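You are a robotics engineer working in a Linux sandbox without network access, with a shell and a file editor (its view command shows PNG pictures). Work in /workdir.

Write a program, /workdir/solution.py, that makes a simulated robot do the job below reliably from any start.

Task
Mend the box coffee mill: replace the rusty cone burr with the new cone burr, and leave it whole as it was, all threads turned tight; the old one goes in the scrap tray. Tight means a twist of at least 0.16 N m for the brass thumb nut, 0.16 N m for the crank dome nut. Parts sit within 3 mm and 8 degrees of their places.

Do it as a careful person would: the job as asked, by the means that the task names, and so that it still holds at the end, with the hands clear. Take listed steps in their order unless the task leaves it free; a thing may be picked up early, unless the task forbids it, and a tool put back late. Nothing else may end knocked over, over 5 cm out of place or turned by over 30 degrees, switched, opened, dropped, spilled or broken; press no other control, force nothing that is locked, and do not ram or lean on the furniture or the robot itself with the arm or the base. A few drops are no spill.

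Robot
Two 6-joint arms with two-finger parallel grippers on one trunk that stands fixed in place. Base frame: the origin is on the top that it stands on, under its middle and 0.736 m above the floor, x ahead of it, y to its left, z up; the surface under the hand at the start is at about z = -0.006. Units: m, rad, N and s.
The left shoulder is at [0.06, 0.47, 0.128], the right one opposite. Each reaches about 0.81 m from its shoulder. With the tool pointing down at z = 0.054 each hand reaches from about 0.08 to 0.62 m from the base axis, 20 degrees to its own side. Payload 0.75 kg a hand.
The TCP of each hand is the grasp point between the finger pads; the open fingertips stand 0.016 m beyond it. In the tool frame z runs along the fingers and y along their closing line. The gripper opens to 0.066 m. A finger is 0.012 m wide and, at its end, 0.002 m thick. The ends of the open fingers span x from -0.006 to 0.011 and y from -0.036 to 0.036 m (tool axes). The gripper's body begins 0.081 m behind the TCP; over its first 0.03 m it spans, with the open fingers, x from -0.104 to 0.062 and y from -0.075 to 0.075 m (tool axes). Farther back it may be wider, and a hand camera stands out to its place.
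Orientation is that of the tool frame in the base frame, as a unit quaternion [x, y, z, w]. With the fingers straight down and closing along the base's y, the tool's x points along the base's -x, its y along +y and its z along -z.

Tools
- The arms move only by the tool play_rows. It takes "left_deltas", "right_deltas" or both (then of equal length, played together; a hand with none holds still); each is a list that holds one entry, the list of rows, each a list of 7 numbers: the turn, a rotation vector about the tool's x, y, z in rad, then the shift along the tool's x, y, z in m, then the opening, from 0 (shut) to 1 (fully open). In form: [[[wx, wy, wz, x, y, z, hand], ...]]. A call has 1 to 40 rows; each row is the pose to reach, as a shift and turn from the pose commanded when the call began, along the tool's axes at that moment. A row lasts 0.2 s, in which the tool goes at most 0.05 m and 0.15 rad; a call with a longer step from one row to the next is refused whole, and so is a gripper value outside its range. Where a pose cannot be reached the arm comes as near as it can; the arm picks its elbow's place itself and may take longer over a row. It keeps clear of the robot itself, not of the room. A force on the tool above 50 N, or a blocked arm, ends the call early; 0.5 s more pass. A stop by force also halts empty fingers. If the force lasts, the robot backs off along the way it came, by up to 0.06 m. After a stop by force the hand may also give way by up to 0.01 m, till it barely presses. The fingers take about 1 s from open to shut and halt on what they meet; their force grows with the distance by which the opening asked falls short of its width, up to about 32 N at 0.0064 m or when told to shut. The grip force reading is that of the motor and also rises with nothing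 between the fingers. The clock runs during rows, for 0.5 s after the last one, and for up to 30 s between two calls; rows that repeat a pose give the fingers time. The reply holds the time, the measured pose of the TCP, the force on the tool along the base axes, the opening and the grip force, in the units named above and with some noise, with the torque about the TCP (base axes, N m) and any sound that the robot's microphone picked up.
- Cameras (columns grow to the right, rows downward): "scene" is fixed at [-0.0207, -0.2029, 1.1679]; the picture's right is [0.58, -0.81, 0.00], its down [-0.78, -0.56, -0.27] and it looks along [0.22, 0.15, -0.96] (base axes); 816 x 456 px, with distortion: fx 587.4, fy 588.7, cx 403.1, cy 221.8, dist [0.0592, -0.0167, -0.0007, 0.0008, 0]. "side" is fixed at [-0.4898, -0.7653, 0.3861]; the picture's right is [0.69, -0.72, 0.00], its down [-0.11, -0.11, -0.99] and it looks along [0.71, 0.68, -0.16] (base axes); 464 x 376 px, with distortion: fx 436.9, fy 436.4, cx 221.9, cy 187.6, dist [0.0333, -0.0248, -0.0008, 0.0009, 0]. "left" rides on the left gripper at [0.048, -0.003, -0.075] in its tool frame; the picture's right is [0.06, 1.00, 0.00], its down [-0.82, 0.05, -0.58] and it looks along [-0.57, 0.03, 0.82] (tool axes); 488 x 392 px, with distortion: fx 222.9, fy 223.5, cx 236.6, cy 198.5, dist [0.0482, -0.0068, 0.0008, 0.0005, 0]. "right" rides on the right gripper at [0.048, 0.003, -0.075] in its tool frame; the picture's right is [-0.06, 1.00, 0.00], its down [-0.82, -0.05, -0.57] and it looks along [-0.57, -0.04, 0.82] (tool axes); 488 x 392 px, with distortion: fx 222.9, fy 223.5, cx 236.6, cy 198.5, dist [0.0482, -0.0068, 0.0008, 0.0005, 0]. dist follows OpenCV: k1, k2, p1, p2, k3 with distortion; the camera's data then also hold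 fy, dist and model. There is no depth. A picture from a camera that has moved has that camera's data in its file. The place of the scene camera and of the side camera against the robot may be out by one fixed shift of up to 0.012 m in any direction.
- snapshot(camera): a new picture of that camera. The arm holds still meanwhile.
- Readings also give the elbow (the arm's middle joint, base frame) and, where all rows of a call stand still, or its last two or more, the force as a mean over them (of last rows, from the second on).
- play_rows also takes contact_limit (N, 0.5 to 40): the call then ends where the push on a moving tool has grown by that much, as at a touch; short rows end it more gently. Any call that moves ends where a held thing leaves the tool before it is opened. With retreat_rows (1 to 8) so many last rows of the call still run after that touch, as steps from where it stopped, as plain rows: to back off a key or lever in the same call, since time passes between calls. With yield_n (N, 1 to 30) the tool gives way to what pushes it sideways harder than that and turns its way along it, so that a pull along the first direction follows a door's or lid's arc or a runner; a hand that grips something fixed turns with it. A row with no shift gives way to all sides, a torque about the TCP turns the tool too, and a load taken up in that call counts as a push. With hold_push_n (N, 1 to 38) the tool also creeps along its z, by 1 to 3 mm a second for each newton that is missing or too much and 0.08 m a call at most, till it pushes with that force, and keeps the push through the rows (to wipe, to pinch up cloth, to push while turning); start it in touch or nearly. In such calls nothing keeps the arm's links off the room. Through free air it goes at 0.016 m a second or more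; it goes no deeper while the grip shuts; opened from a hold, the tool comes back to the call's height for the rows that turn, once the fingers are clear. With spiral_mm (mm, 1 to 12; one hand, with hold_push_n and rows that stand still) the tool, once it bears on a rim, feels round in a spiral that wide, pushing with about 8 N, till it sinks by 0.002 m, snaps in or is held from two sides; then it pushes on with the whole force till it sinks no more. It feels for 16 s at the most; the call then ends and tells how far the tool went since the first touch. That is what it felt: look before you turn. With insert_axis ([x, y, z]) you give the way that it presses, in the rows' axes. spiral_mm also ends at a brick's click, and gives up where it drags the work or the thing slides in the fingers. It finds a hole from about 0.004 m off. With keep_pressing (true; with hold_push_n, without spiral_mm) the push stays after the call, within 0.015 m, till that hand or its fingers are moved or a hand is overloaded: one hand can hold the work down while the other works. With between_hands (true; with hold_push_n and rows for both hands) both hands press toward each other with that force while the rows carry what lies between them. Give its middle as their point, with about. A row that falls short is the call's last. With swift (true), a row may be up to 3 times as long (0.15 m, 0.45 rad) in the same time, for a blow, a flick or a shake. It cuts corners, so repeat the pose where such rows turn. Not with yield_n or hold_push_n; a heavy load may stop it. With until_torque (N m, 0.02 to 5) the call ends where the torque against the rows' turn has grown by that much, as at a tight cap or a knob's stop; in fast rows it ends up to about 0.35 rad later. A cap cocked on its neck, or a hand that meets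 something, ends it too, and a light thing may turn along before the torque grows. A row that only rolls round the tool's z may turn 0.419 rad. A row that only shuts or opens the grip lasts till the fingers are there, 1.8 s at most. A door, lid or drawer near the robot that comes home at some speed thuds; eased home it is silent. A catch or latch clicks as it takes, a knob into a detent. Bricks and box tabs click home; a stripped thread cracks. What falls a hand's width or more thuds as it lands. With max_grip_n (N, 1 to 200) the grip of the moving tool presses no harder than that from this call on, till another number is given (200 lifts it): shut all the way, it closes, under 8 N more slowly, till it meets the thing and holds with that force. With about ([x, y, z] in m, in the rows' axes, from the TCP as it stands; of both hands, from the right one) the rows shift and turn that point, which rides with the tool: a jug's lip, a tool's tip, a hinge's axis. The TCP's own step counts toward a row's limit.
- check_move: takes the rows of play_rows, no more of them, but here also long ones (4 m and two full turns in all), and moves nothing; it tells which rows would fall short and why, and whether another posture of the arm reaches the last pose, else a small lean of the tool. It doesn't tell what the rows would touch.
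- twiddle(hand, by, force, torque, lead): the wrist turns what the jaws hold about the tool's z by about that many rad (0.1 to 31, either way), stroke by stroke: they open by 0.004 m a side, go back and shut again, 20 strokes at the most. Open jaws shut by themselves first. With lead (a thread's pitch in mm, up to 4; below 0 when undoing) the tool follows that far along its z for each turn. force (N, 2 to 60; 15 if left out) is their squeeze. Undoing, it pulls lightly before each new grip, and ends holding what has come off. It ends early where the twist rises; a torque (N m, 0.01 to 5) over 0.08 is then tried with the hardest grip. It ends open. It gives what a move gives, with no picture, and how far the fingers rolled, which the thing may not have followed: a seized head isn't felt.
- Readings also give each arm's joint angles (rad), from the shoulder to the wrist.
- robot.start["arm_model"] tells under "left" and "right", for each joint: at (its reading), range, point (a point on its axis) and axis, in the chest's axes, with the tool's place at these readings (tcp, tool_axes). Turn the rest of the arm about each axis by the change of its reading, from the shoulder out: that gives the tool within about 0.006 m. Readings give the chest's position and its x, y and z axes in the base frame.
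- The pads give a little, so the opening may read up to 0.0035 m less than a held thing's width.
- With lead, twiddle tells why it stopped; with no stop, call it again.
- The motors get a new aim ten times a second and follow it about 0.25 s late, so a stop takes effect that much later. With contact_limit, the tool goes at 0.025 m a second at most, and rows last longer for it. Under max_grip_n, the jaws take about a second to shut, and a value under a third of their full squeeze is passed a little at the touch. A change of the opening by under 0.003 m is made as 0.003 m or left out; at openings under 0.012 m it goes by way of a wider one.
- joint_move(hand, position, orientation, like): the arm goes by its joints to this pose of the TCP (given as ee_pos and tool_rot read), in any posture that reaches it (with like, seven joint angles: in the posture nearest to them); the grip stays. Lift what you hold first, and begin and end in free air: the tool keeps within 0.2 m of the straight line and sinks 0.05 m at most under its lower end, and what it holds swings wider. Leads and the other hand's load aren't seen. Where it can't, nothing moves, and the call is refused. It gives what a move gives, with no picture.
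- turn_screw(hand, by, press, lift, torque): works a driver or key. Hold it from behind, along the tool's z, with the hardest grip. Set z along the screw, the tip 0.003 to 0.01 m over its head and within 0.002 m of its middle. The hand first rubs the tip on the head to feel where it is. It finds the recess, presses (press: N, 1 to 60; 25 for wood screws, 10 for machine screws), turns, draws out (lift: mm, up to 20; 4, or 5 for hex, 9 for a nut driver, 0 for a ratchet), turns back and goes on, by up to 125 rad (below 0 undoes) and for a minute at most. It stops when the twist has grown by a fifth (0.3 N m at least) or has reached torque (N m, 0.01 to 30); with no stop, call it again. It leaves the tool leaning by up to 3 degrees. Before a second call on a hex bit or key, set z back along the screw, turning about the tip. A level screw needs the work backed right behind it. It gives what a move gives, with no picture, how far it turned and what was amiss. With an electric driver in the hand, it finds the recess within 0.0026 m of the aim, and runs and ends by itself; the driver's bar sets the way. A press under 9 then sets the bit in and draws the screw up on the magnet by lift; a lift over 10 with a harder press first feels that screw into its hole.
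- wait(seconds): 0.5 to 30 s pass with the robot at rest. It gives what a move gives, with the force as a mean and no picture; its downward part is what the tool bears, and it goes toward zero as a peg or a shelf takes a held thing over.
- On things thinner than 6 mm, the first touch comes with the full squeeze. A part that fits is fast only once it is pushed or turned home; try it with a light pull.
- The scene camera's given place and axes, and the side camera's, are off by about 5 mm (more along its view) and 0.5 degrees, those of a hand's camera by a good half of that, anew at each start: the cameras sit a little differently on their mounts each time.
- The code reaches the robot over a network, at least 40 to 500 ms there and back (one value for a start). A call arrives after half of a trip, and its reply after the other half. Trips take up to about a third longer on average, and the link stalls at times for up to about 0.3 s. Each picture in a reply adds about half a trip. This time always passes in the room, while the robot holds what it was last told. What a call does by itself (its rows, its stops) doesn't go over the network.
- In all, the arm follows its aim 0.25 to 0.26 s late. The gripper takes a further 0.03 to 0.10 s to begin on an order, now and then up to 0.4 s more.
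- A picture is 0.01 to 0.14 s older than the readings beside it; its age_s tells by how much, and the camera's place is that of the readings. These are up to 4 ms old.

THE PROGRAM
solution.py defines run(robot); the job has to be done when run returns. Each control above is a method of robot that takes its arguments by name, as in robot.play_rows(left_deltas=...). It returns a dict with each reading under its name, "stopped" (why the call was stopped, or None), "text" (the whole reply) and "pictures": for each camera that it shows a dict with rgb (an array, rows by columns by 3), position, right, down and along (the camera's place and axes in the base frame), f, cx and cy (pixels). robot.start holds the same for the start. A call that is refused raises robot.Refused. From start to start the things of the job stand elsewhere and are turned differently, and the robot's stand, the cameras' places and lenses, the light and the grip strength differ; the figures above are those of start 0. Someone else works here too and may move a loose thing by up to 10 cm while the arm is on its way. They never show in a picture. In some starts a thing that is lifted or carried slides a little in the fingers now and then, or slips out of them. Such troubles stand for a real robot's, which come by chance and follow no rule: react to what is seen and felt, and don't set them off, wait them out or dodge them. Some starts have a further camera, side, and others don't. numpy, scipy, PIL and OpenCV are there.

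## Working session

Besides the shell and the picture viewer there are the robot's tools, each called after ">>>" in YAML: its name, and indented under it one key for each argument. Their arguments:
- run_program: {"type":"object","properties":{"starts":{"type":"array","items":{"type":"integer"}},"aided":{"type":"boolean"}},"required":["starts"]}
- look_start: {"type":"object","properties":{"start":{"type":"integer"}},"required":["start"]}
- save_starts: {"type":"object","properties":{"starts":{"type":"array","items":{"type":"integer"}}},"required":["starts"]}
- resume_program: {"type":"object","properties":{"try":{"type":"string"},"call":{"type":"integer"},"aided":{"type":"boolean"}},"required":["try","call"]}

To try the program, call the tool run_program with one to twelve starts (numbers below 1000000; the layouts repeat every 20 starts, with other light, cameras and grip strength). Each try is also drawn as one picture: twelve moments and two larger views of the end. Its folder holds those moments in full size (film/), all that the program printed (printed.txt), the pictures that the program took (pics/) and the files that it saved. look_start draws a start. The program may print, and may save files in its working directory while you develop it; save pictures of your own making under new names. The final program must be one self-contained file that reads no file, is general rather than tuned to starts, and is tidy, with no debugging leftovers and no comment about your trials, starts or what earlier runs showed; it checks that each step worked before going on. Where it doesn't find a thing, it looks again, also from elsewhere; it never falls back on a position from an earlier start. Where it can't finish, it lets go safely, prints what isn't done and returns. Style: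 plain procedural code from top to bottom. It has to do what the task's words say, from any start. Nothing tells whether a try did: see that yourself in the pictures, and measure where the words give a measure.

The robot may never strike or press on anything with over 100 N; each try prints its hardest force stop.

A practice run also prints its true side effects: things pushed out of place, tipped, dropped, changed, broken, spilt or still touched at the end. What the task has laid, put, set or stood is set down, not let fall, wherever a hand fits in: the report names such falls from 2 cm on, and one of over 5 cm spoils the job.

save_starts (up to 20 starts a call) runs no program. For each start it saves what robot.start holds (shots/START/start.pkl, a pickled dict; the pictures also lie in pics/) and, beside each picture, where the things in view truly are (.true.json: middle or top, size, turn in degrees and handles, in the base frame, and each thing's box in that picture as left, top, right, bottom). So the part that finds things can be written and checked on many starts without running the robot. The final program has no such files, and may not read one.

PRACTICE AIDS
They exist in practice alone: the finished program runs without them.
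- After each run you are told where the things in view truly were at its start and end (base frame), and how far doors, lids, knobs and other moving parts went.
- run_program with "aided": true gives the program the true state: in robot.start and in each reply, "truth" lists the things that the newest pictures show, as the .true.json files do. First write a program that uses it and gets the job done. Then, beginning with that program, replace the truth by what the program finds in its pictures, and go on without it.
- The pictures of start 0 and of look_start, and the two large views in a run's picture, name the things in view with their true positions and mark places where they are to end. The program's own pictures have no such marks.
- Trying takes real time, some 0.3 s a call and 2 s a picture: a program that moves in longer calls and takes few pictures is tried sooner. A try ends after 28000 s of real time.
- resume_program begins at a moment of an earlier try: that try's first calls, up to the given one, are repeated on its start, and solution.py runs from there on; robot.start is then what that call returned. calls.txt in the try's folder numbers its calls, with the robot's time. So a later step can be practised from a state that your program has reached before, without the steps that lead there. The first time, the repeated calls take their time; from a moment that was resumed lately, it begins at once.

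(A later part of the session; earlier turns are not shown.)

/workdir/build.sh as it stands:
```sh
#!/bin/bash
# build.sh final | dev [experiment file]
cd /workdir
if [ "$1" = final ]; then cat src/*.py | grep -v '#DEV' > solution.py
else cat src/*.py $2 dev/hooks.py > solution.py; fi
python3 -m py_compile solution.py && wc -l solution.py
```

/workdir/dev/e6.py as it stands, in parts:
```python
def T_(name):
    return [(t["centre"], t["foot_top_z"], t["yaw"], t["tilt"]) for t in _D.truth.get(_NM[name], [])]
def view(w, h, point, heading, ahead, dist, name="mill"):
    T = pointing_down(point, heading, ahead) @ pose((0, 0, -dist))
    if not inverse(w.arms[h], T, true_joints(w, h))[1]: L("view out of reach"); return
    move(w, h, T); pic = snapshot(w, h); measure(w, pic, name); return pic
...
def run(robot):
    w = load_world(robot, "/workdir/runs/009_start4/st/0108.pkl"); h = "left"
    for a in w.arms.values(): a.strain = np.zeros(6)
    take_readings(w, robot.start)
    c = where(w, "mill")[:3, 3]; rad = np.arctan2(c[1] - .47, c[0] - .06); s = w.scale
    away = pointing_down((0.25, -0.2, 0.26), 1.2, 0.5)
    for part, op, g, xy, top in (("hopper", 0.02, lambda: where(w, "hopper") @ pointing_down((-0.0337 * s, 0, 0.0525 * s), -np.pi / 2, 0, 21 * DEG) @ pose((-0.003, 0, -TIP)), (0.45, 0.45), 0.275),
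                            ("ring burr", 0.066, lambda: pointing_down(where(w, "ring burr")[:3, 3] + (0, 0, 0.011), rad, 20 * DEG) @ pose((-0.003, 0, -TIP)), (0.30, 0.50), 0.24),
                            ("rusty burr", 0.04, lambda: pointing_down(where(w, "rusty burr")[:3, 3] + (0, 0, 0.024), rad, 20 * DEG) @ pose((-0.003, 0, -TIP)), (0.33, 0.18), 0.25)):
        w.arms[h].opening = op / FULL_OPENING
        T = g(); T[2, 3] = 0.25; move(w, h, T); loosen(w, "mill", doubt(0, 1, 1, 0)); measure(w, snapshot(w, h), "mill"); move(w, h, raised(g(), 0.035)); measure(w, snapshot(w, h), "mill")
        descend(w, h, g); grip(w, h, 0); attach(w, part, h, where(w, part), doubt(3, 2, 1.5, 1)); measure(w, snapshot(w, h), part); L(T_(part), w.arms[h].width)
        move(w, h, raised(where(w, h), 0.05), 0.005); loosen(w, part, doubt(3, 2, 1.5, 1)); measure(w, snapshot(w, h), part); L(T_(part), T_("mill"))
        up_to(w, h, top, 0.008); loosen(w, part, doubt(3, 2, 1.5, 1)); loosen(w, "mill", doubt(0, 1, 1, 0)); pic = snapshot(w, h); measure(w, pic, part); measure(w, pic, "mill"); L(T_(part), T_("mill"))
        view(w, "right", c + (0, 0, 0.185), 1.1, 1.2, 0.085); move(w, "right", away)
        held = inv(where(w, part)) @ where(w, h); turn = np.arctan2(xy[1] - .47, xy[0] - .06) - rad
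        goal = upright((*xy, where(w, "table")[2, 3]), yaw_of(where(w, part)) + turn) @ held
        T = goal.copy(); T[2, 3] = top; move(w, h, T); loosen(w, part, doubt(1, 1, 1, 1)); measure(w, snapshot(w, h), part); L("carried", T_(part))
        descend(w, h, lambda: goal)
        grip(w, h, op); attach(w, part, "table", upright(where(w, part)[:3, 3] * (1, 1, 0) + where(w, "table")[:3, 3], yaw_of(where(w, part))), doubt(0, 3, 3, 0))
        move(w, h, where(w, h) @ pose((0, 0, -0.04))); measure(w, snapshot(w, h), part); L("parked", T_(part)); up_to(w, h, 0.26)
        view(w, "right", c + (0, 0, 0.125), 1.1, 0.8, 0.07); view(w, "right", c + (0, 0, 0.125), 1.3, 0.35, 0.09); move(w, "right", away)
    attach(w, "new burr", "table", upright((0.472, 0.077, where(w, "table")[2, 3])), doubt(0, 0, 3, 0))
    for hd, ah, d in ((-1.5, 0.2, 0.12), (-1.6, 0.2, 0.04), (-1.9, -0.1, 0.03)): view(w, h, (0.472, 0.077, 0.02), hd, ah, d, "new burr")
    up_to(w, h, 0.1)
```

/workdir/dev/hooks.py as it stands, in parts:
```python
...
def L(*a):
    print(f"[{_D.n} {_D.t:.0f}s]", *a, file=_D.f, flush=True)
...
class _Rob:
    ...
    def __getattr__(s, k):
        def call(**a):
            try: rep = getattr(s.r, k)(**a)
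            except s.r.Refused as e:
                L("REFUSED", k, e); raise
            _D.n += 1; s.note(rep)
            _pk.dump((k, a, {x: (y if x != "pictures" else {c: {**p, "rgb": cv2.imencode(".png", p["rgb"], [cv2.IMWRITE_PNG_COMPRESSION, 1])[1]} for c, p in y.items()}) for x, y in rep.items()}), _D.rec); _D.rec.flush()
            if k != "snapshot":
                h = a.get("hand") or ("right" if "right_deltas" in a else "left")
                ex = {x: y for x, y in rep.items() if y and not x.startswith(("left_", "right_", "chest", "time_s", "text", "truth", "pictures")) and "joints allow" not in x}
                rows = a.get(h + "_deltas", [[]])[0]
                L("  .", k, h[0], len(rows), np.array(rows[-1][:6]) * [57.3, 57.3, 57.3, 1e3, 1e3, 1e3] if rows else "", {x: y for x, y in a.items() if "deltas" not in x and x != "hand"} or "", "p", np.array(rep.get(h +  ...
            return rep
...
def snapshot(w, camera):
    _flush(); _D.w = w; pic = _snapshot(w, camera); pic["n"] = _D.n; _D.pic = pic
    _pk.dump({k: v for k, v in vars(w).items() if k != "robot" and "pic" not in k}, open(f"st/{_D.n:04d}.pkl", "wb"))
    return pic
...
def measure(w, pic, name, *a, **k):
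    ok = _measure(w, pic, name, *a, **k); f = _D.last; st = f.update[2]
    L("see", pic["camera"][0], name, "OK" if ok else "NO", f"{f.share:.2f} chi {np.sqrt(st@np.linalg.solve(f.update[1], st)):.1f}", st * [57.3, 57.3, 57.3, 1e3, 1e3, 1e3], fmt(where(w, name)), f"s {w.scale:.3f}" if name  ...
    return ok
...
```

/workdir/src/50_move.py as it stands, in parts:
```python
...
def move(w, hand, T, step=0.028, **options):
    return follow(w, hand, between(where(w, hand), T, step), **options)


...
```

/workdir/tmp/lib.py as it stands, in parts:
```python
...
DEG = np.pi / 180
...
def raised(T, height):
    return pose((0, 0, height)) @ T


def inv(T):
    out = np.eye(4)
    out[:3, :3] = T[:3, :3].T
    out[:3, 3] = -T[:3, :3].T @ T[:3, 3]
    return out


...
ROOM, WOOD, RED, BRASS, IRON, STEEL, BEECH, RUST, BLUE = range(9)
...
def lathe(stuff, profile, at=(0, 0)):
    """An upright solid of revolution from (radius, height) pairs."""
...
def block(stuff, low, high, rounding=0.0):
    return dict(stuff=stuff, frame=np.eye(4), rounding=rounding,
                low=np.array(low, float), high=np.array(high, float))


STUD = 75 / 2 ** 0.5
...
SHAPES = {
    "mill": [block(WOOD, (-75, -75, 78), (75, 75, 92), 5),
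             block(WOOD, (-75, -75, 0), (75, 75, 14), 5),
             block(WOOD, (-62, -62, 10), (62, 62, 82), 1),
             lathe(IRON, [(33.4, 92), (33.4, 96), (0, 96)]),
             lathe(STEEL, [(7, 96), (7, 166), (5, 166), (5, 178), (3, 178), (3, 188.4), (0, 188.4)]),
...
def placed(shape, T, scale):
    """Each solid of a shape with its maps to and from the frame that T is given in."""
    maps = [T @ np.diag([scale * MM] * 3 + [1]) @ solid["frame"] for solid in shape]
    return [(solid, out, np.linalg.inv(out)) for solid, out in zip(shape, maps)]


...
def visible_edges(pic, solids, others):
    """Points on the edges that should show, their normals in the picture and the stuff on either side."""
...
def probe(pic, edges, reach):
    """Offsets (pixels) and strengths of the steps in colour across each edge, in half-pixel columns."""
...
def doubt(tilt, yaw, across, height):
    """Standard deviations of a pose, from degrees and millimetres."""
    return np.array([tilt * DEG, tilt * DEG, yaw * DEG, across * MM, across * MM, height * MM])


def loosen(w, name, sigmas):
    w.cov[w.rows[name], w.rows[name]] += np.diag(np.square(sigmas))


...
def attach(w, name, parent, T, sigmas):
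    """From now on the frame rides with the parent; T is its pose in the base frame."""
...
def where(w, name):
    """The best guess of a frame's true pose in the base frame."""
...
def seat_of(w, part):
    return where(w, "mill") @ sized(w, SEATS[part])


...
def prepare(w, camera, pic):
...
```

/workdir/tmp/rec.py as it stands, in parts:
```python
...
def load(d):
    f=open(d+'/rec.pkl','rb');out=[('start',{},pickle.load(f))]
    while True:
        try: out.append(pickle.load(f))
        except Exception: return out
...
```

View /workdir/tmp/m.jpg

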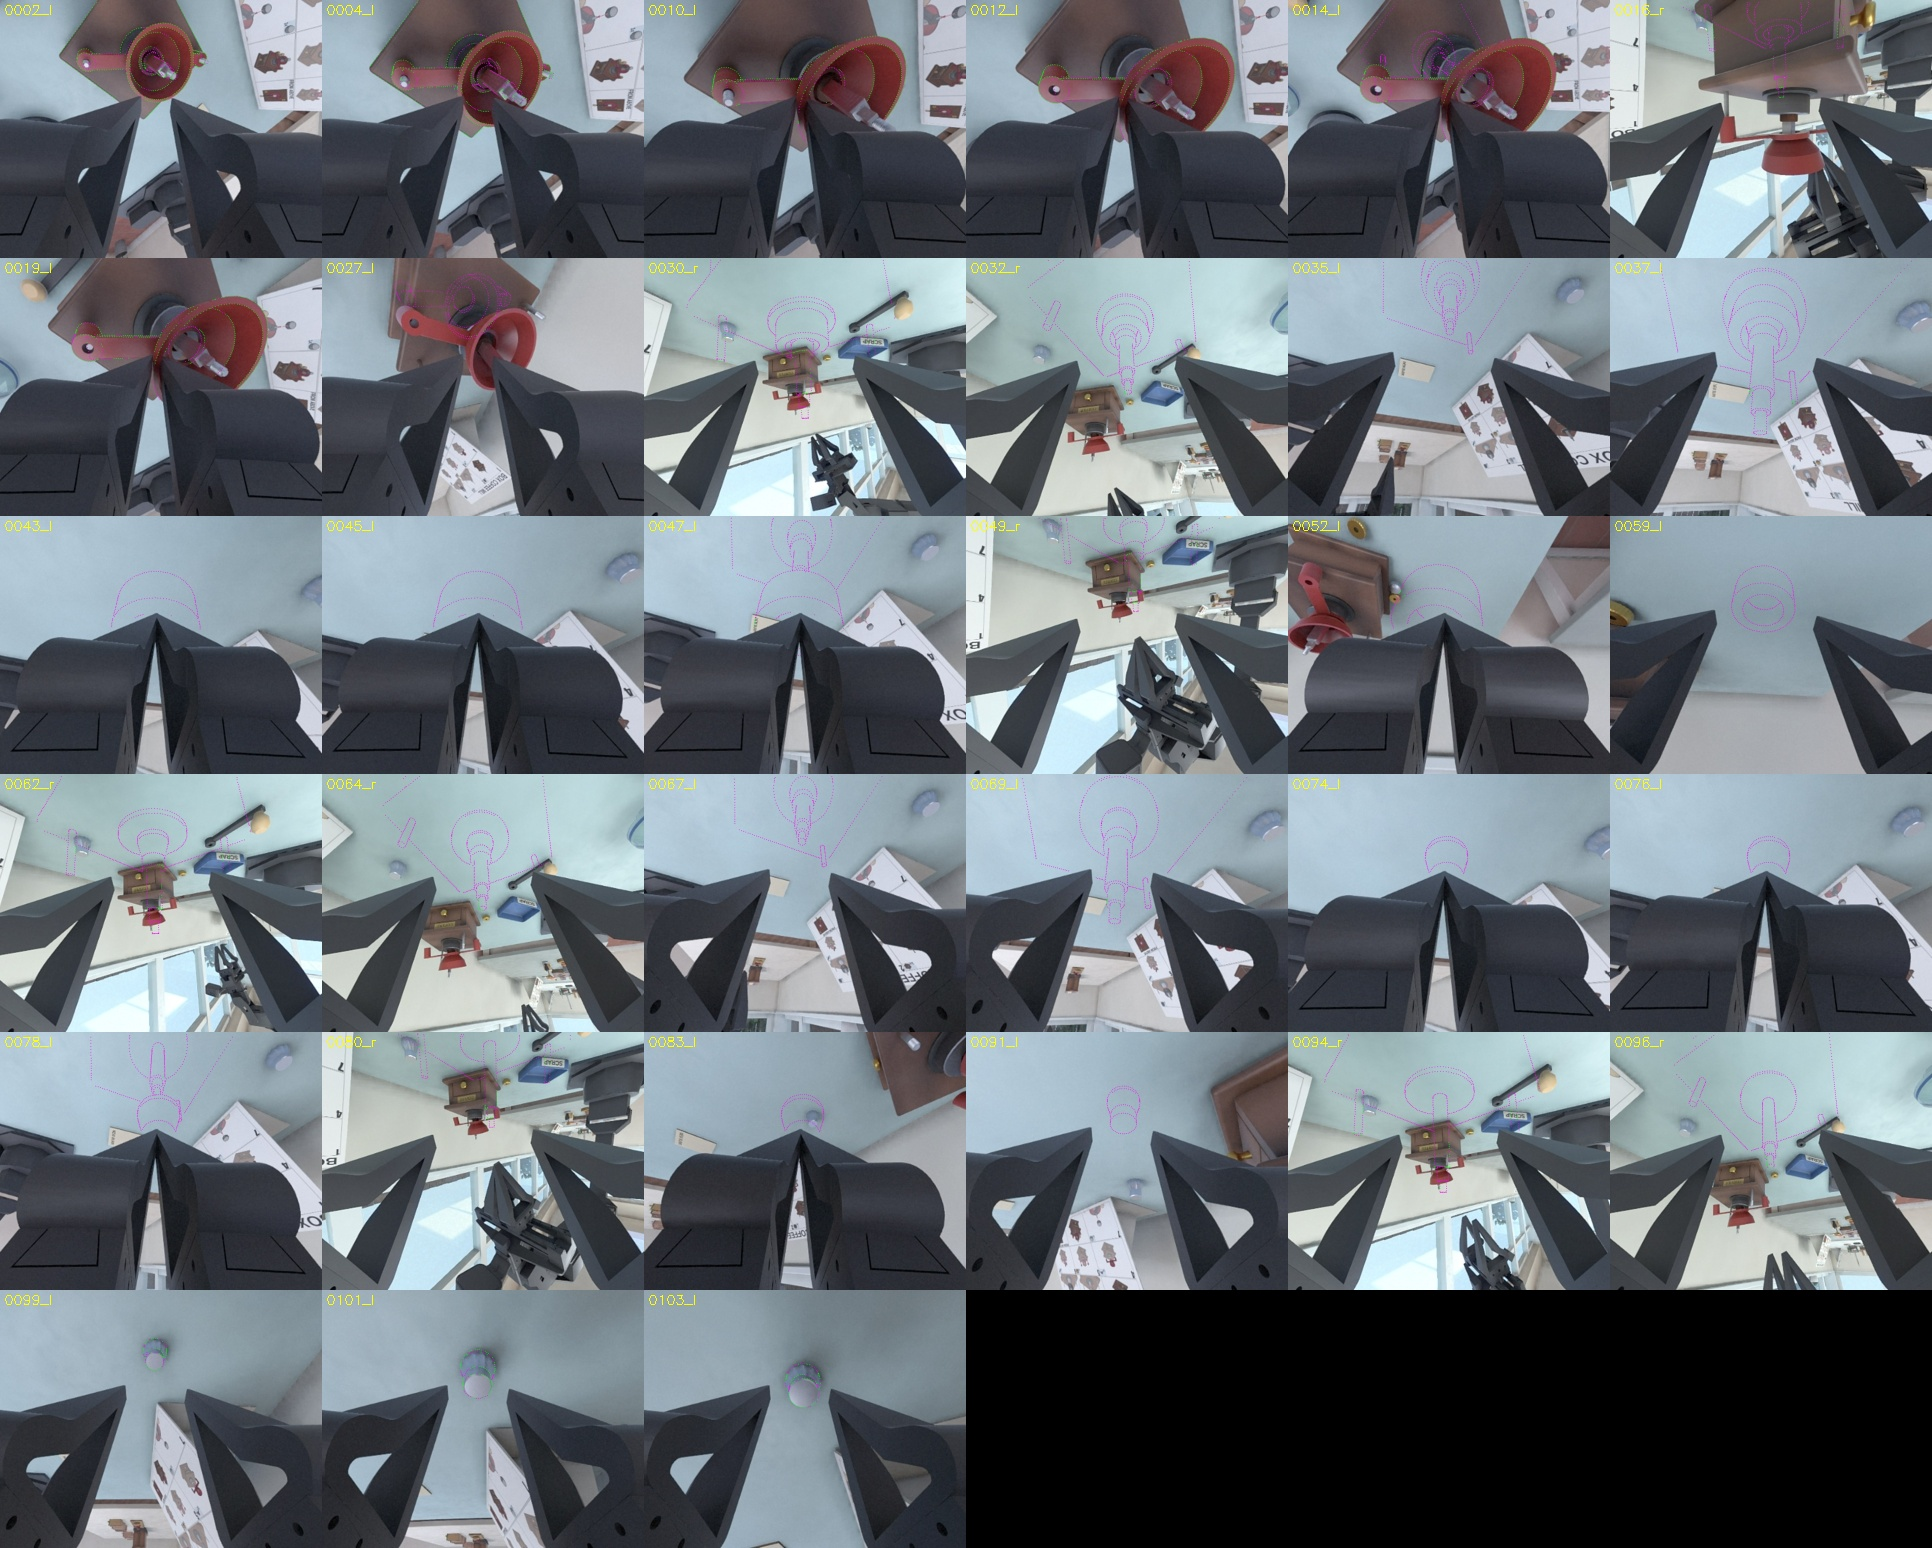

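```bash
cd /workdir && sed -i 's/"chest", "time_s"/"chest", "stops so far", "time_s"/; s/, ex or "")/, "!" + str(ex)[:150] if ex else "")/' dev/hooks.py && cat > tmp/lg.sh <<'EOF'
#!/bin/bash
# lg.sh dir pattern-to-drop width : compact log
grep -v "  \. [^!]*$" $1/log.txt | grep -v "${2:-@@@}" | sed 's/  */ /g; s/\[ /[/g; s/ \]/]/g; s/ | est-true / d/; s/ tyaw / ty/; s/ ttilt / tt/' | cut -c1-${3:-170}
EOF
chmod +x tmp/lg.sh; python3 - <<'EOF'
s=open('/workdir/dev/e6.py').read()
s=s.replace("0, 21 * DEG","0, 16 * DEG")
a=s.index("        move(w, h, raised(where(w, h), 0.05), 0.005); loosen"); b=s.index("        view(w, \"right\", c + (0, 0, 0.185)")
s=s[:a]+'''        for up in (0.005, 0.01, 0.018, 0.028, 0.04, 0.06, 0.085, 0.11):
            move(w, h, raised(seat_of(w, part), up) @ inv(w.local[part]), 0.005)
            loosen(w, part, doubt(1.5, 1, 1, 0.7)); loosen(w, "mill", doubt(0, 1, 1, 0)); pic = snapshot(w, h); measure(w, pic, "mill"); measure(w, pic, part); L(T_("mill"), w.arms[h].width)
            if T_("mill")[0][0][2] > 0.098: return
'''+s[b:]
s=s.replace("1.1, 1.2, 0.085","1.1, 1.0, 0.085")
a=s.index('    attach(w, "new burr"'); s=s[:a]
open('/workdir/dev/e6.py','w').write(s)
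EOF
./build.sh dev dev/e6.py
```

```text
857 solution.py
```

>>> resume_program:
  try: "runs/009_start4"
  call: 321
  aided: true

```text
start 4: the program ran to its end; ended at 757 s after 128 calls; force stops 0; side effects: none; picture: runs/013_start4/film.png
truly, at the start (base frame, m): new cone burr middle [0.472, 0.077, 0.009], turned 8.0 degrees; ring burr middle [0.272, 0.018, 0.103], turned -81.0 degrees; bean hopper middle [0.272, 0.018, 0.122], turned -36.0 degrees; mill crank middle [0.226, 0.011, 0.184], turned -171.0 degrees; brass thumb nut middle [0.21, 0.064, 0.127], turned 110.0 degrees; brass thumb nut middle [0.335, -0.028, 0.127], turned -135.0 degrees; crank dome nut middle [0.272, 0.018, 0.186], turned -81.0 degrees; rusty cone burr middle [0.272, 0.018, 0.108], turned -81.0 degrees; scrap top [0.24, 0.332, -0.004], turned -42.0 degrees; box coffee mill middle [0.272, 0.018, 0.09], turned -81.0 degrees; scrap tray middle [0.24, 0.332, 0.006], turned -42.0 degrees; box mill drawer middle [0.257, 0.016, 0.022], slid to 0.0 (shut 0.0, open 0.077); burr card middle [0.305, -0.26, -0.005], turned -81.0 degrees; water flask middle [0.014, 0.12, 0.031], turned -90.0 degrees
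truly, at the end (base frame, m): new cone burr middle [0.472, 0.077, 0.009], turned 8.0 degrees; ring burr middle [0.291, 0.498, 0.004], turned -8.0 degrees; bean hopper middle [0.443, 0.451, 0.026], turned 26.0 degrees; mill crank middle [0.204, 0.178, 0.013], turned -171.0 degrees; brass thumb nut middle [0.356, 0.331, 0.0], turned -16.0 degrees; brass thumb nut middle [0.437, 0.311, 0.0], turned 174.0 degrees; crank dome nut middle [0.377, 0.251, 0.002], turned -153.0 degrees; rusty cone burr middle [0.33, 0.178, 0.009], turned -62.0 degrees; scrap top [0.24, 0.332, -0.004], turned -42.0 degrees; box coffee mill middle [0.267, 0.02, 0.09], turned -82.0 degrees; burr card middle [0.305, -0.26, -0.005], turned -81.0 degrees; box mill drawer middle [0.252, 0.018, 0.022], slid to 0.0 (shut 0.0, open 0.077); scrap tray middle [0.24, 0.332, 0.006], turned -42.0 degrees; coffee mill leaflet middle [0.594, -0.202, 0.119], turned -85.0 degrees; water flask middle [0.014, 0.12, 0.031], turned -90.0 degrees
truly, parts that move: box mill drawer slides from 0 (shut) to 77 (open) mm: 0 at the start, 0 to 0 on the way, 0 at the end
```

```bash
cd /workdir && d=$(ls -d runs/* | tail -1); tmp/lg.sh $d "see . mill" 150 | head -70; ls $d/ov | tr '\n' ' '
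```

```text
[7 599s] miss [-0. -0.1 -0.1 0.8 -0.6 1.2]
[9 600s] see l hopper OK 0.52 chi 0.8 [-0. -0.6 -0.1 0.4 -0.2 0.8] [267.9 20.8 88.5] yaw -37.5 lean [-0.4 0.5] d[0.7 1.1 0.8] ty-37.0 tt1
[9 600s] [([0.267, 0.02, 0.122], [0.088, 0.157], -37.0, 1)] 0.0045
[11 602s] see l hopper OK 0.50 chi 3.3 [0. -2.2 -0. 2.3 0.1 1.5] [266.6 21.6 92.1] yaw -37.6 lean [-1.3 1.1] d[-0.2 1.2 0.3] ty-37.0 tt2
[11 602s] [([0.267, 0.021, 0.09], [-0.007, 0.187], -82.0, 0)] 0.0043
[13 604s] see l hopper OK 0.48 chi 0.5 [0. -0.3 -0. 0.4 -0. 0.2] [267. 20.8 98.4] yaw -37.4 lean [-0.1 0.3] d[-0. 1. 0.7] ty-37.0 tt0
[13 604s] [([0.267, 0.021, 0.09], [-0.007, 0.187], -82.0, 0)] 0.004
[15 605s] see l hopper OK 0.47 chi 0.3 [0.1 -0.1 -0. 0. 0.1 0.2] [266.3 22.1 107.] yaw -37.1 lean [-0.1 -0.2] d[-0.7 1. 0.2] ty-37.0 tt1
[15 605s] [([0.267, 0.021, 0.09], [-0.007, 0.187], -82.0, 0)] 0.004
[17 607s] see l hopper OK 0.46 chi 0.2 [-0. -0.1 0.1 0.1 -0. 0.1] [265.9 22.1 112.9] yaw -37.0 lean [-0.3 -0.3] d[-0.3 0.9 1.1] ty-37.0 tt1
[17 607s] [([0.267, 0.021, 0.09], [-0.007, 0.187], -82.0, 0)] 0.004
[19 610s] see l hopper OK 0.44 chi 0.2 [0. -0.1 0. 0.2 0. 0.] [267.6 19.5 130.3] yaw -37.3 lean [-0.4 0.1] d[0.4 0.6 0.5] ty-37.0 tt1
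[19 610s] [([0.267, 0.021, 0.09], [-0.007, 0.187], -82.0, 0)] 0.004
[21 612s] see l hopper OK 0.43 chi 0.2 [-0.1 -0. 0.1 0. -0.1 0.1] [266.7 21.8 144.9] yaw -37.1 lean [0.2 -0.] d[0.9 0.7 0.1] ty-37.0 tt0
[21 612s] [([0.267, 0.021, 0.09], [-0.007, 0.187], -82.0, 0)] 0.004
[23 614s] see l hopper OK 0.44 chi 0.2 [0.1 -0.1 -0.1 0.2 0.1 0.1] [268.1 21.7 175.1] yaw -37.1 lean [-0.3 0.4] d[0.9 1.9 0.4] ty-37.0 tt0
[23 614s] [([0.267, 0.021, 0.09], [-0.007, 0.187], -82.0, 0)] 0.004
[25 617s] see l hopper OK 0.42 chi 0.1 [0.1 -0.1 -0. 0.1 0.1 0.] [268.4 21.8 198.8] yaw -37.1 lean [-0.4 0.2] d[1.1 1. 1.1] ty-37.0 tt0
[25 617s] [([0.267, 0.021, 0.09], [-0.007, 0.187], -82.0, 0)] 0.004
[30 627s] see l hopper OK 0.48 chi 0.4 [-0.2 -0.1 -0.1 0.3 -0.2 0.1] [448.2 450.2 207.7] yaw 25.3 lean [0.1 0.7] d[8.3 0.6 -2.1] ty26.0 tt1
[30 627s] carried [([0.44, 0.45, 0.244], [0.209, 0.278], 26.0, 1)]
[35 634s] miss [0.1 -0.1 0.2 -0.9 1.4 -2.1]
[38 637s] see l hopper OK 0.53 chi 3.2 [0.2 0.3 0.2 -1.4 0.5 -2.5] [452.2 449.8 -7.9] yaw 25.4 lean [0. 0.] d[9.2 -1.2 0.4] ty26.0 tt0
[38 637s] parked [([0.443, 0.451, 0.026], [-0.007, 0.06], 26.0, 0)]
[50 656s] miss [-0.1 -0. 0.1 0.4 0.3 -1.4]
[52 657s] see l ring burr OK 0.40 chi 1.0 [-0. -0.3 -0. 0.7 -0.7 -0.8] [269.4 21.7 90.1] yaw 7.7 lean [-0.2 0.1] d[1.3 1.7 -1.5] ty-81.0 tt0
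[52 657s] [([0.268, 0.02, 0.103], [0.092, 0.114], -81.0, 0)] 0.0515
[54 659s] see l ring burr OK 0.38 chi 0.5 [-0.4 -0. 0. 0.1 -0.4 -0.2] [268.7 23.2 92.8] yaw 7.8 lean [0.1 -0.3] d[1.8 1.1 -1.8] ty-81.0 tt1
[54 659s] [([0.267, 0.021, 0.09], [-0.007, 0.187], -82.0, 0)] 0.0515
[56 661s] see l ring burr OK 0.37 chi 0.8 [-0.4 -0.2 0. 0.2 -0.6 -0.4] [268.9 22.3 99.5] yaw 7.8 lean [-0. 0.1] d[1.9 0.3 -2.2] ty-81.0 tt1
[56 661s] [([0.267, 0.021, 0.09], [-0.007, 0.187], -82.0, 0)] 0.0515
[58 663s] see l ring burr OK 0.35 chi 0.5 [-0.4 0.1 -0. 0.1 -0.4 -0.2] [269. 19.8 108.5] yaw 7.7 lean [0.1 0.6] d[2.1 0.9 -2.2] ty-81.0 tt1
[58 663s] [([0.267, 0.021, 0.09], [-0.007, 0.187], -82.0, 0)] 0.0515
[60 665s] see l ring burr OK 0.30 chi 0.7 [-0.3 -0.1 -0. 0.1 -0.5 -0.4] [267.1 21. 118.] yaw 7.9 lean [-0.2 0.5] d[2.1 0.1 -2.7] ty-81.0 tt1
[60 665s] [([0.267, 0.021, 0.09], [-0.007, 0.187], -82.0, 0)] 0.0515
[62 666s] see l ring burr OK 0.31 chi 0.3 [-0. -0. -0. -0.1 -0.1 -0.2] [267.5 22.4 129.6] yaw 7.3 lean [-0.1 -0.4] d[2.5 0.3 -3.1] ty-82.0 tt2
[62 666s] [([0.267, 0.021, 0.09], [-0.007, 0.187], -82.0, 0)] 0.0515
[64 669s] see l ring burr OK 0.32 chi 0.2 [-0. -0.2 -0. 0. -0.1 -0.1] [268.9 20.7 152.9] yaw 8.0 lean [0.2 0.1] d[2.9 -0.3 -2.8] ty-81.0 tt2
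[64 669s] [([0.267, 0.021, 0.09], [-0.007, 0.187], -82.0, 0)] 0.0515
[66 671s] see l ring burr OK 0.32 chi 0.9 [-0.8 -0.7 0. 0.3 -0.6 -0.2] [269.3 22.4 175.3] yaw 7.3 lean [-1. 0.7] d[3.1 -0.4 -3.3] ty-82.0 tt2
[66 671s] [([0.267, 0.021, 0.09], [-0.007, 0.187], -82.0, 0)] 0.0515
[68 674s] see l ring burr OK 0.33 chi 0.2 [-0. -0.1 0. 0.1 0.1 0.1] [267.6 21.8 203.3] yaw 7.8 lean [-0.1 0.6] d[2.5 -0. -3.3] ty-81.0 tt2
[68 674s] [([0.267, 0.021, 0.09], [-0.007, 0.187], -82.0, 0)] 0.0515
[73 683s] see l ring burr NO 0.14 chi 0.9 [0.3 -0. -0. 0.5 0.6 0.6] [301. 498.4 211.2] yaw 80.6 lean [0. 0.8] d[10. 3.6 -3.4] ty-9.0 tt3
[73 683s] carried [([0.291, 0.495, 0.226], [0.213, 0.239], -9.0, 3)]
[76 688s] miss [-0. 0.4 0. -0.2 -0.3 1.1]
[79 691s] see l ring burr NO 0.18 chi 2.0 [0.3 0.1 -0. -0.3 2.5 -1.5] [300.2 499.8 -8.1] yaw 80.2 lean [0. 0.] d[9.2 1.8 -0.8] ty-8.0 tt0
[79 691s] parked [([0.291, 0.498, 0.004], [-0.007, 0.015], -8.0, 0)]
[91 711s] miss [-0.1 -0.2 -0. 0.3 -0.7 0.3]
[93 712s] see l rusty burr OK 0.37 chi 1.4 [0.4 0.2 0. -0.5 0.7 1.4] [267.5 22.8 92.1] yaw 7.9 lean [0.2 -0.3] d[0.6 1.7 0.1] ty-82.0 tt0
[93 712s] [([0.267, 0.021, 0.108], [0.092, 0.124], -82.0, 0)] 0.0213
[95 714s] see l rusty burr OK 0.39 chi 0.8 [-0.6 -0.4 0. 0. 0.1 0.7] [268.1 22.4 95.2] yaw 8.0 lean [-0.2 0.] d[1.1 2.4 1.2] ty-81.0 tt0
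[95 714s] [([0.267, 0.021, 0.09], [-0.007, 0.187], -82.0, 0)] 0.0213
[97 716s] see l rusty burr OK 0.39 chi 0.6 [-0.6 -0.2 -0. 0. 0.1 0.5] [267.3 22.8 98.4] yaw 7.6 lean [-0.3 0.3] d[1.3 1.8 1.4] ty-82.0 tt0
[97 716s] [([0.267, 0.021, 0.09], [-0.007, 0.187], -82.0, 0)] 0.0213
[99 718s] see l rusty burr OK 0.37 chi 0.2 [-0. -0.1 0. -0. 0.1 0.1] [268.1 23.3 107.6] yaw 7.2 lean [-0.2 -0.2] d[1.1 2.2 1.6] ty-82.0 tt1
[99 718s] [([0.267, 0.021, 0.09], [-0.007, 0.187], -82.0, 0)] 0.0213
[101 720s] see l rusty burr OK 0.37 chi 0.3 [-0.2 -0. -0. -0. 0.1 0.3] [268.5 23. 122.9] yaw 7.7 lean [0.1 0.2] d[1.5 3.1 1.9] ty-82.0 tt1
[101 720s] [([0.267, 0.02, 0.09], [-0.007, 0.187], -82.0, 0)] 0.0213
[103 722s] see l rusty burr OK 0.36 chi 0.3 [-0.1 0.2 -0. -0.1 0.1 0.1] [268.3 21.4 130.5] yaw 7.7 lean [0.5 0.4] d[0.4 2.5 1.5] ty-82.0 tt1
[103 722s] [([0.267, 0.02, 0.09], [-0.007, 0.188], -82.0, 0)] 0.0213
[105 724s] see l rusty burr OK 0.37 chi 0.4 [-0.3 -0.3 0. 0.1 -0. 0.3] [268.8 21.8 147.8] yaw 7.5 lean [-0.2 -0.1] d[0.8 2.8 2.8] ty-82.0 tt1
[105 724s] [([0.267, 0.02, 0.09], [-0.007, 0.188], -82.0, 0)] 0.0213
[107 726s] see l rusty burr OK 0.43 chi 3.4 [-3.1 -1.1 0. 0.3 -0.7 -2.3] [269.1 18.4 175.3] yaw 7.4 lean [-1.5 3.2] d[0.7 3.3 0.3] ty-82.0 tt1
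[107 726s] [([0.267, 0.02, 0.09], [-0.007, 0.187], -82.0, 0)] 0.0213
[109 729s] see l rusty burr OK 0.42 chi 1.4 [-2.3 -1.2 -0. 0.2 -0.4 0.1] [270.5 19.3 205.8] yaw 8.0 lean [-1.9 2.4] d[1. 3. 0.7] ty-82.0 tt4
[109 729s] [([0.267, 0.02, 0.09], [-0.007, 0.187], -82.0, 0)] 0.0213
[114 736s] see l rusty burr OK 0.52 chi 0.8 [-1.1 -0.6 -0. 0.1 -0.1 0.3] [328.7 180.4 212.2] yaw 26.4 lean [-0.9 1.4] d[3.4 2.8 0.2] ty-63.0 tt7
[114 736s] carried [([0.325, 0.178, 0.228], [0.209, 0.246], -63.0, 7)]
[119 744s] miss [-0.4 0.1 0.3 -1.2 -0.3 -1.8]
0002_l.jpg 0004_l.jpg 0009_l.jpg 0011_l.jpg 0013_l.jpg 0015_l.jpg 0017_l.jpg 0019_l.jpg 0021_l.jpg 0023_l.jpg 0025_l.jpg 0027_r.jpg 0030_l.jpg 0038_l.jpg 0041_r.jpg 0043_r.jpg 0046_l.jpg 0048_l.jpg 0052_l.jpg 0054_l.jpg 0056_l.jpg 0058_l.jpg 0060_l.jpg 0062_l.jpg 0064_l.jpg 0066_l.jpg 0068_l.jpg 0070_r.jpg 0073_l.jpg 0079_l.jpg 0082_r.jpg 0084_r.jpg 0087_l.jpg 0089_l.jpg 0093_l.jpg 0095_l.jpg 0097_l.jpg 0099_l.jpg 0101_l.jpg 0103_l.jpg 0105_l.jpg 0107_l.jpg 0109_l.jpg 0111_r.jpg 0114_l.jpg 0122_l.jpg 0125_r.jpg 0127_r.jpg 
```

```bash
cd /workdir && cat > tmp/crop.py <<'EOF'
import sys,cv2,numpy as np; sys.path.insert(0,'/workdir/tmp'); import rec
# crop.py cols size  dir:n:x,y,w[:o] ...
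cols,S=int(sys.argv[1]),int(sys.argv[2]); ims=[]; R={}
for a in sys.argv[3:]:
    p=a.split(':'); d='/workdir/runs/'+p[0]; n=int(p[1]); x,y,w=map(int,p[2].split(','))
    if len(p)>3:
        import glob; im=cv2.imread(glob.glob(f'{d}/ov/{n:04d}_*')[0])[2*y:2*(y+w),2*x:2*(x+w)]
    else:
        if d not in R: R[d]=rec.load(d)
        im=(255*(rec.pic(R[d],n)[1]['rgb'][y:y+w,x:x+w,::-1]/255.)**.7).astype(np.uint8)
    im=cv2.resize(im,(S,S),interpolation=cv2.INTER_CUBIC); cv2.putText(im,str(n),(4,14),0,0.5,(0,255,255),1); ims.append(im)
while len(ims)%cols: ims.append(ims[0]*0)
cv2.imwrite('/workdir/tmp/m.jpg',np.vstack([np.hstack(ims[i:i+cols]) for i in range(0,len(ims),cols)]))
EOF
d=013_start4; python3 tmp/crop.py 4 400 $d:41:120,0,240 $d:43:140,10,200 $d:68:120,0,240:o $d:79:160,50,160:o $d:82:150,20,180 $d:109:130,20,220:o $d:111:150,60,180 $d:122:180,60,120 $d:125:130,0,220 $d:127:100,0,280:o 012_start4:103:190,130,100 008_start4:50:190,60,120
```

```text
(no output)
```

View /workdir/tmp/m.jpg

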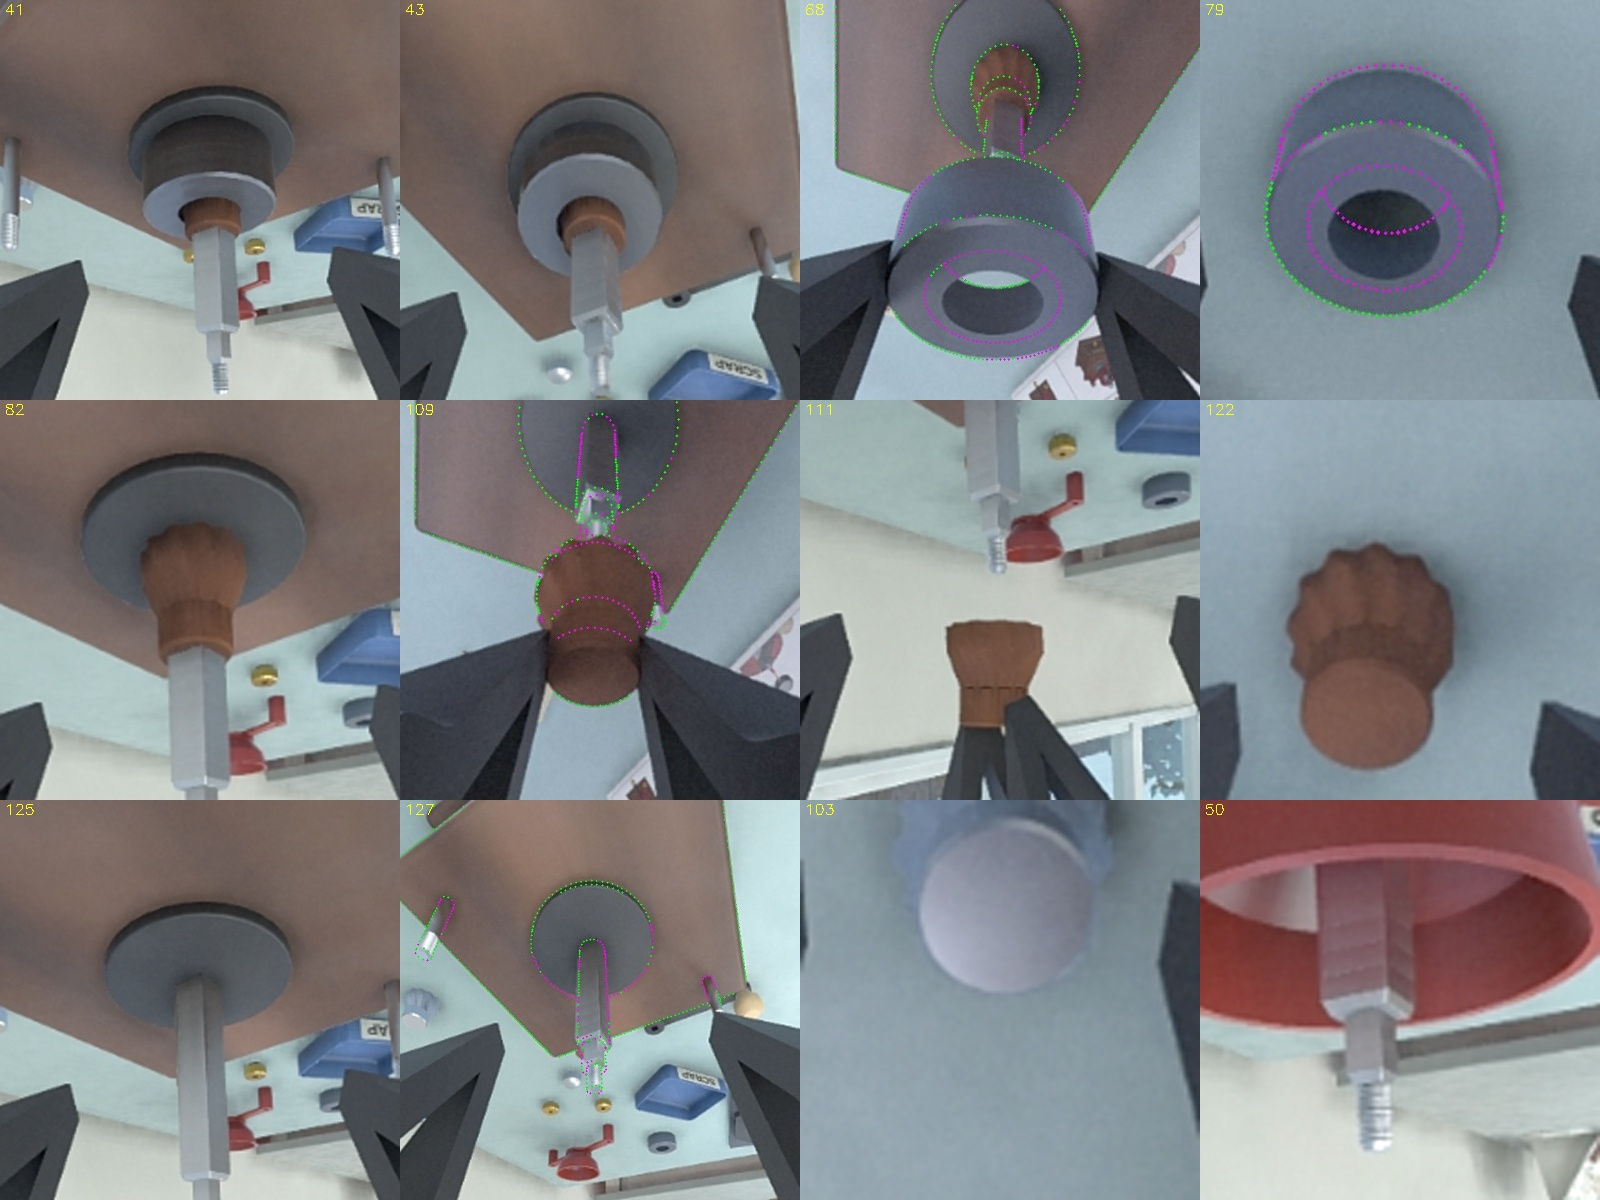

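```bash
cd /workdir && cat src/*.py > tmp/lib.py && cat > tmp/dims.py <<'EOF'
import sys,pickle,rec,glob,lib
from lib import *
np.set_printoptions(suppress=True,precision=2,linewidth=200)
P=dict(a=6,za=164.5,b=4,zb=177,c=3,zc=188.4,sr=3,sz=134,rb=12.5,ro=26,rh=22,c0=15.3,z1=6,c1=15.3,c2=11,z2=20,nk=11,z3=31,seat=33.4,seatz=96)
def shapes(P):
    p=SimpleNamespace(**P)
    SHAPES['mill'][3:]=[lathe(IRON,[(p.seat,92),(p.seat,p.seatz),(0,p.seatz)]),block(STEEL,(-p.a,-p.a,96),(p.a,p.a,p.za)),block(STEEL,(-p.b,-p.b,p.za),(p.b,p.b,p.zb)),lathe(STEEL,[(p.c,p.zb),(p.c,p.zc),(0,p.zc)])]+[lathe(STEEL,[(p.sr,92),(p.sr,p.sz),(0,p.sz)],(s*STUD,-s*STUD)) for s in(1,-1)]
    SHAPES['ring burr']=[lathe(STEEL,[(17,0),(p.ro,0),(p.ro,p.rh),(p.rb,p.rh),(17,0.1)])]
    SHAPES['rusty burr']=[lathe(RUST,[(0,0),(p.c0,0),(p.c1,p.z1),(p.nk,p.z2),(p.nk,p.z3),(0,p.z3)])]
shapes(P); V=[]
for d,ns in (('013_start4',(27,41,43,46,48,70,82,84,87,89,111,125,127)),('008_start4',(50,52,54))):
    R=rec.load('../runs/'+d)
    for n in ns:
        w=SimpleNamespace(**pickle.load(open(f'../runs/{d}/st/{n:04d}.pkl','rb'))); c,p=rec.pic(R,n); pic=prepare(w,c,p); measure(w,pic,'mill',0.1); V.append((w,pic))
def score(P,sel):
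    shapes(P); tot=0;n=0
    for w,pic in V:
        cam=inv(where(w,pic['camera'])); mine=[];oth=[]
        for part in ['mill',*w.seated]:
            for i,s in enumerate(placed(SHAPES[part],cam@where(w,part),w.scale)): (mine if (part,i) in sel else oth).append(s)
        if not mine: continue
        pic['spacing']=1.5; e=visible_edges(pic,mine,oth)
        if not len(e['weight']): continue
        o,s=probe(pic,e,4); tot+=(e['weight']*(s*np.exp(-.5*(o/.8)**2)).max(1)).sum(); n+=e['weight'].sum()
    return tot/n
G={'a za':[('mill',4)],'b zb':[('mill',5)],'c zc':[('mill',6)],'sr sz':[('mill',7),('mill',8)],'rb ro rh':[('ring burr',0)],'c0 c1 z1 nk z2 z3':[('rusty burr',0)],'seat seatz':[('mill',3)]}
for ks,sel in G.items():
    for rep in range(2):
        for k in ks.split():
            xs=P[k]+np.arange(-4,5)*(0.5 if 'z' in k or k=='rh' else 0.25)/(rep+1); ys=np.array([score({**P,k:x},sel) for x in xs])
            wt=np.exp((ys-ys.max())/0.004); P[k]=round(float((xs*wt).sum()/wt.sum()),2)
    print({k:P[k] for k in ks.split()},round(ys.max(),2),flush=True)
EOF
cd tmp && OMP_NUM_THREADS=1 python3 dims.py; cd ..; d=009_start4; python3 tmp/crop.py 4 400 $d:42:170,80,140:o $d:54:190,70,110:o $d:4:150,40,180:o 013_start4:19:20,40,140:o 008_start4:3:180,100,110 008_start4:16:200,80,90:o 008_start4:5:200,150,70 008_start4:34:190,170,100:o
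```

```text
{'a': 6.0, 'za': 163.94} 0.53
{'b': 3.25, 'zb': 175.51} 0.64
{'c': 2.68, 'zc': 187.41} 0.59
{'sr': 2.76, 'sz': 133.25} 0.44
{'rb': 11.51, 'ro': 26.29, 'rh': 21.48} 0.35
{'c0': 15.42, 'c1': 15.49, 'z1': 6.95, 'nk': 11.07, 'z2': 19.34, 'z3': 29.66} 0.52
{'seat': 33.12, 'seatz': 94.98} 0.6Traceback (most recent call last):
  File "/workdir/tmp/crop.py", line 7, in <module>
    import glob; im=cv2.imread(glob.glob(f'{d}/ov/{n:04d}_*')[0])[2*y:2*(y+w),2*x:2*(x+w)]
                               ~~~~~~~~~~~~~~~~~~~~~~~~~~~~~~^^^
IndexError: list index out of range
```

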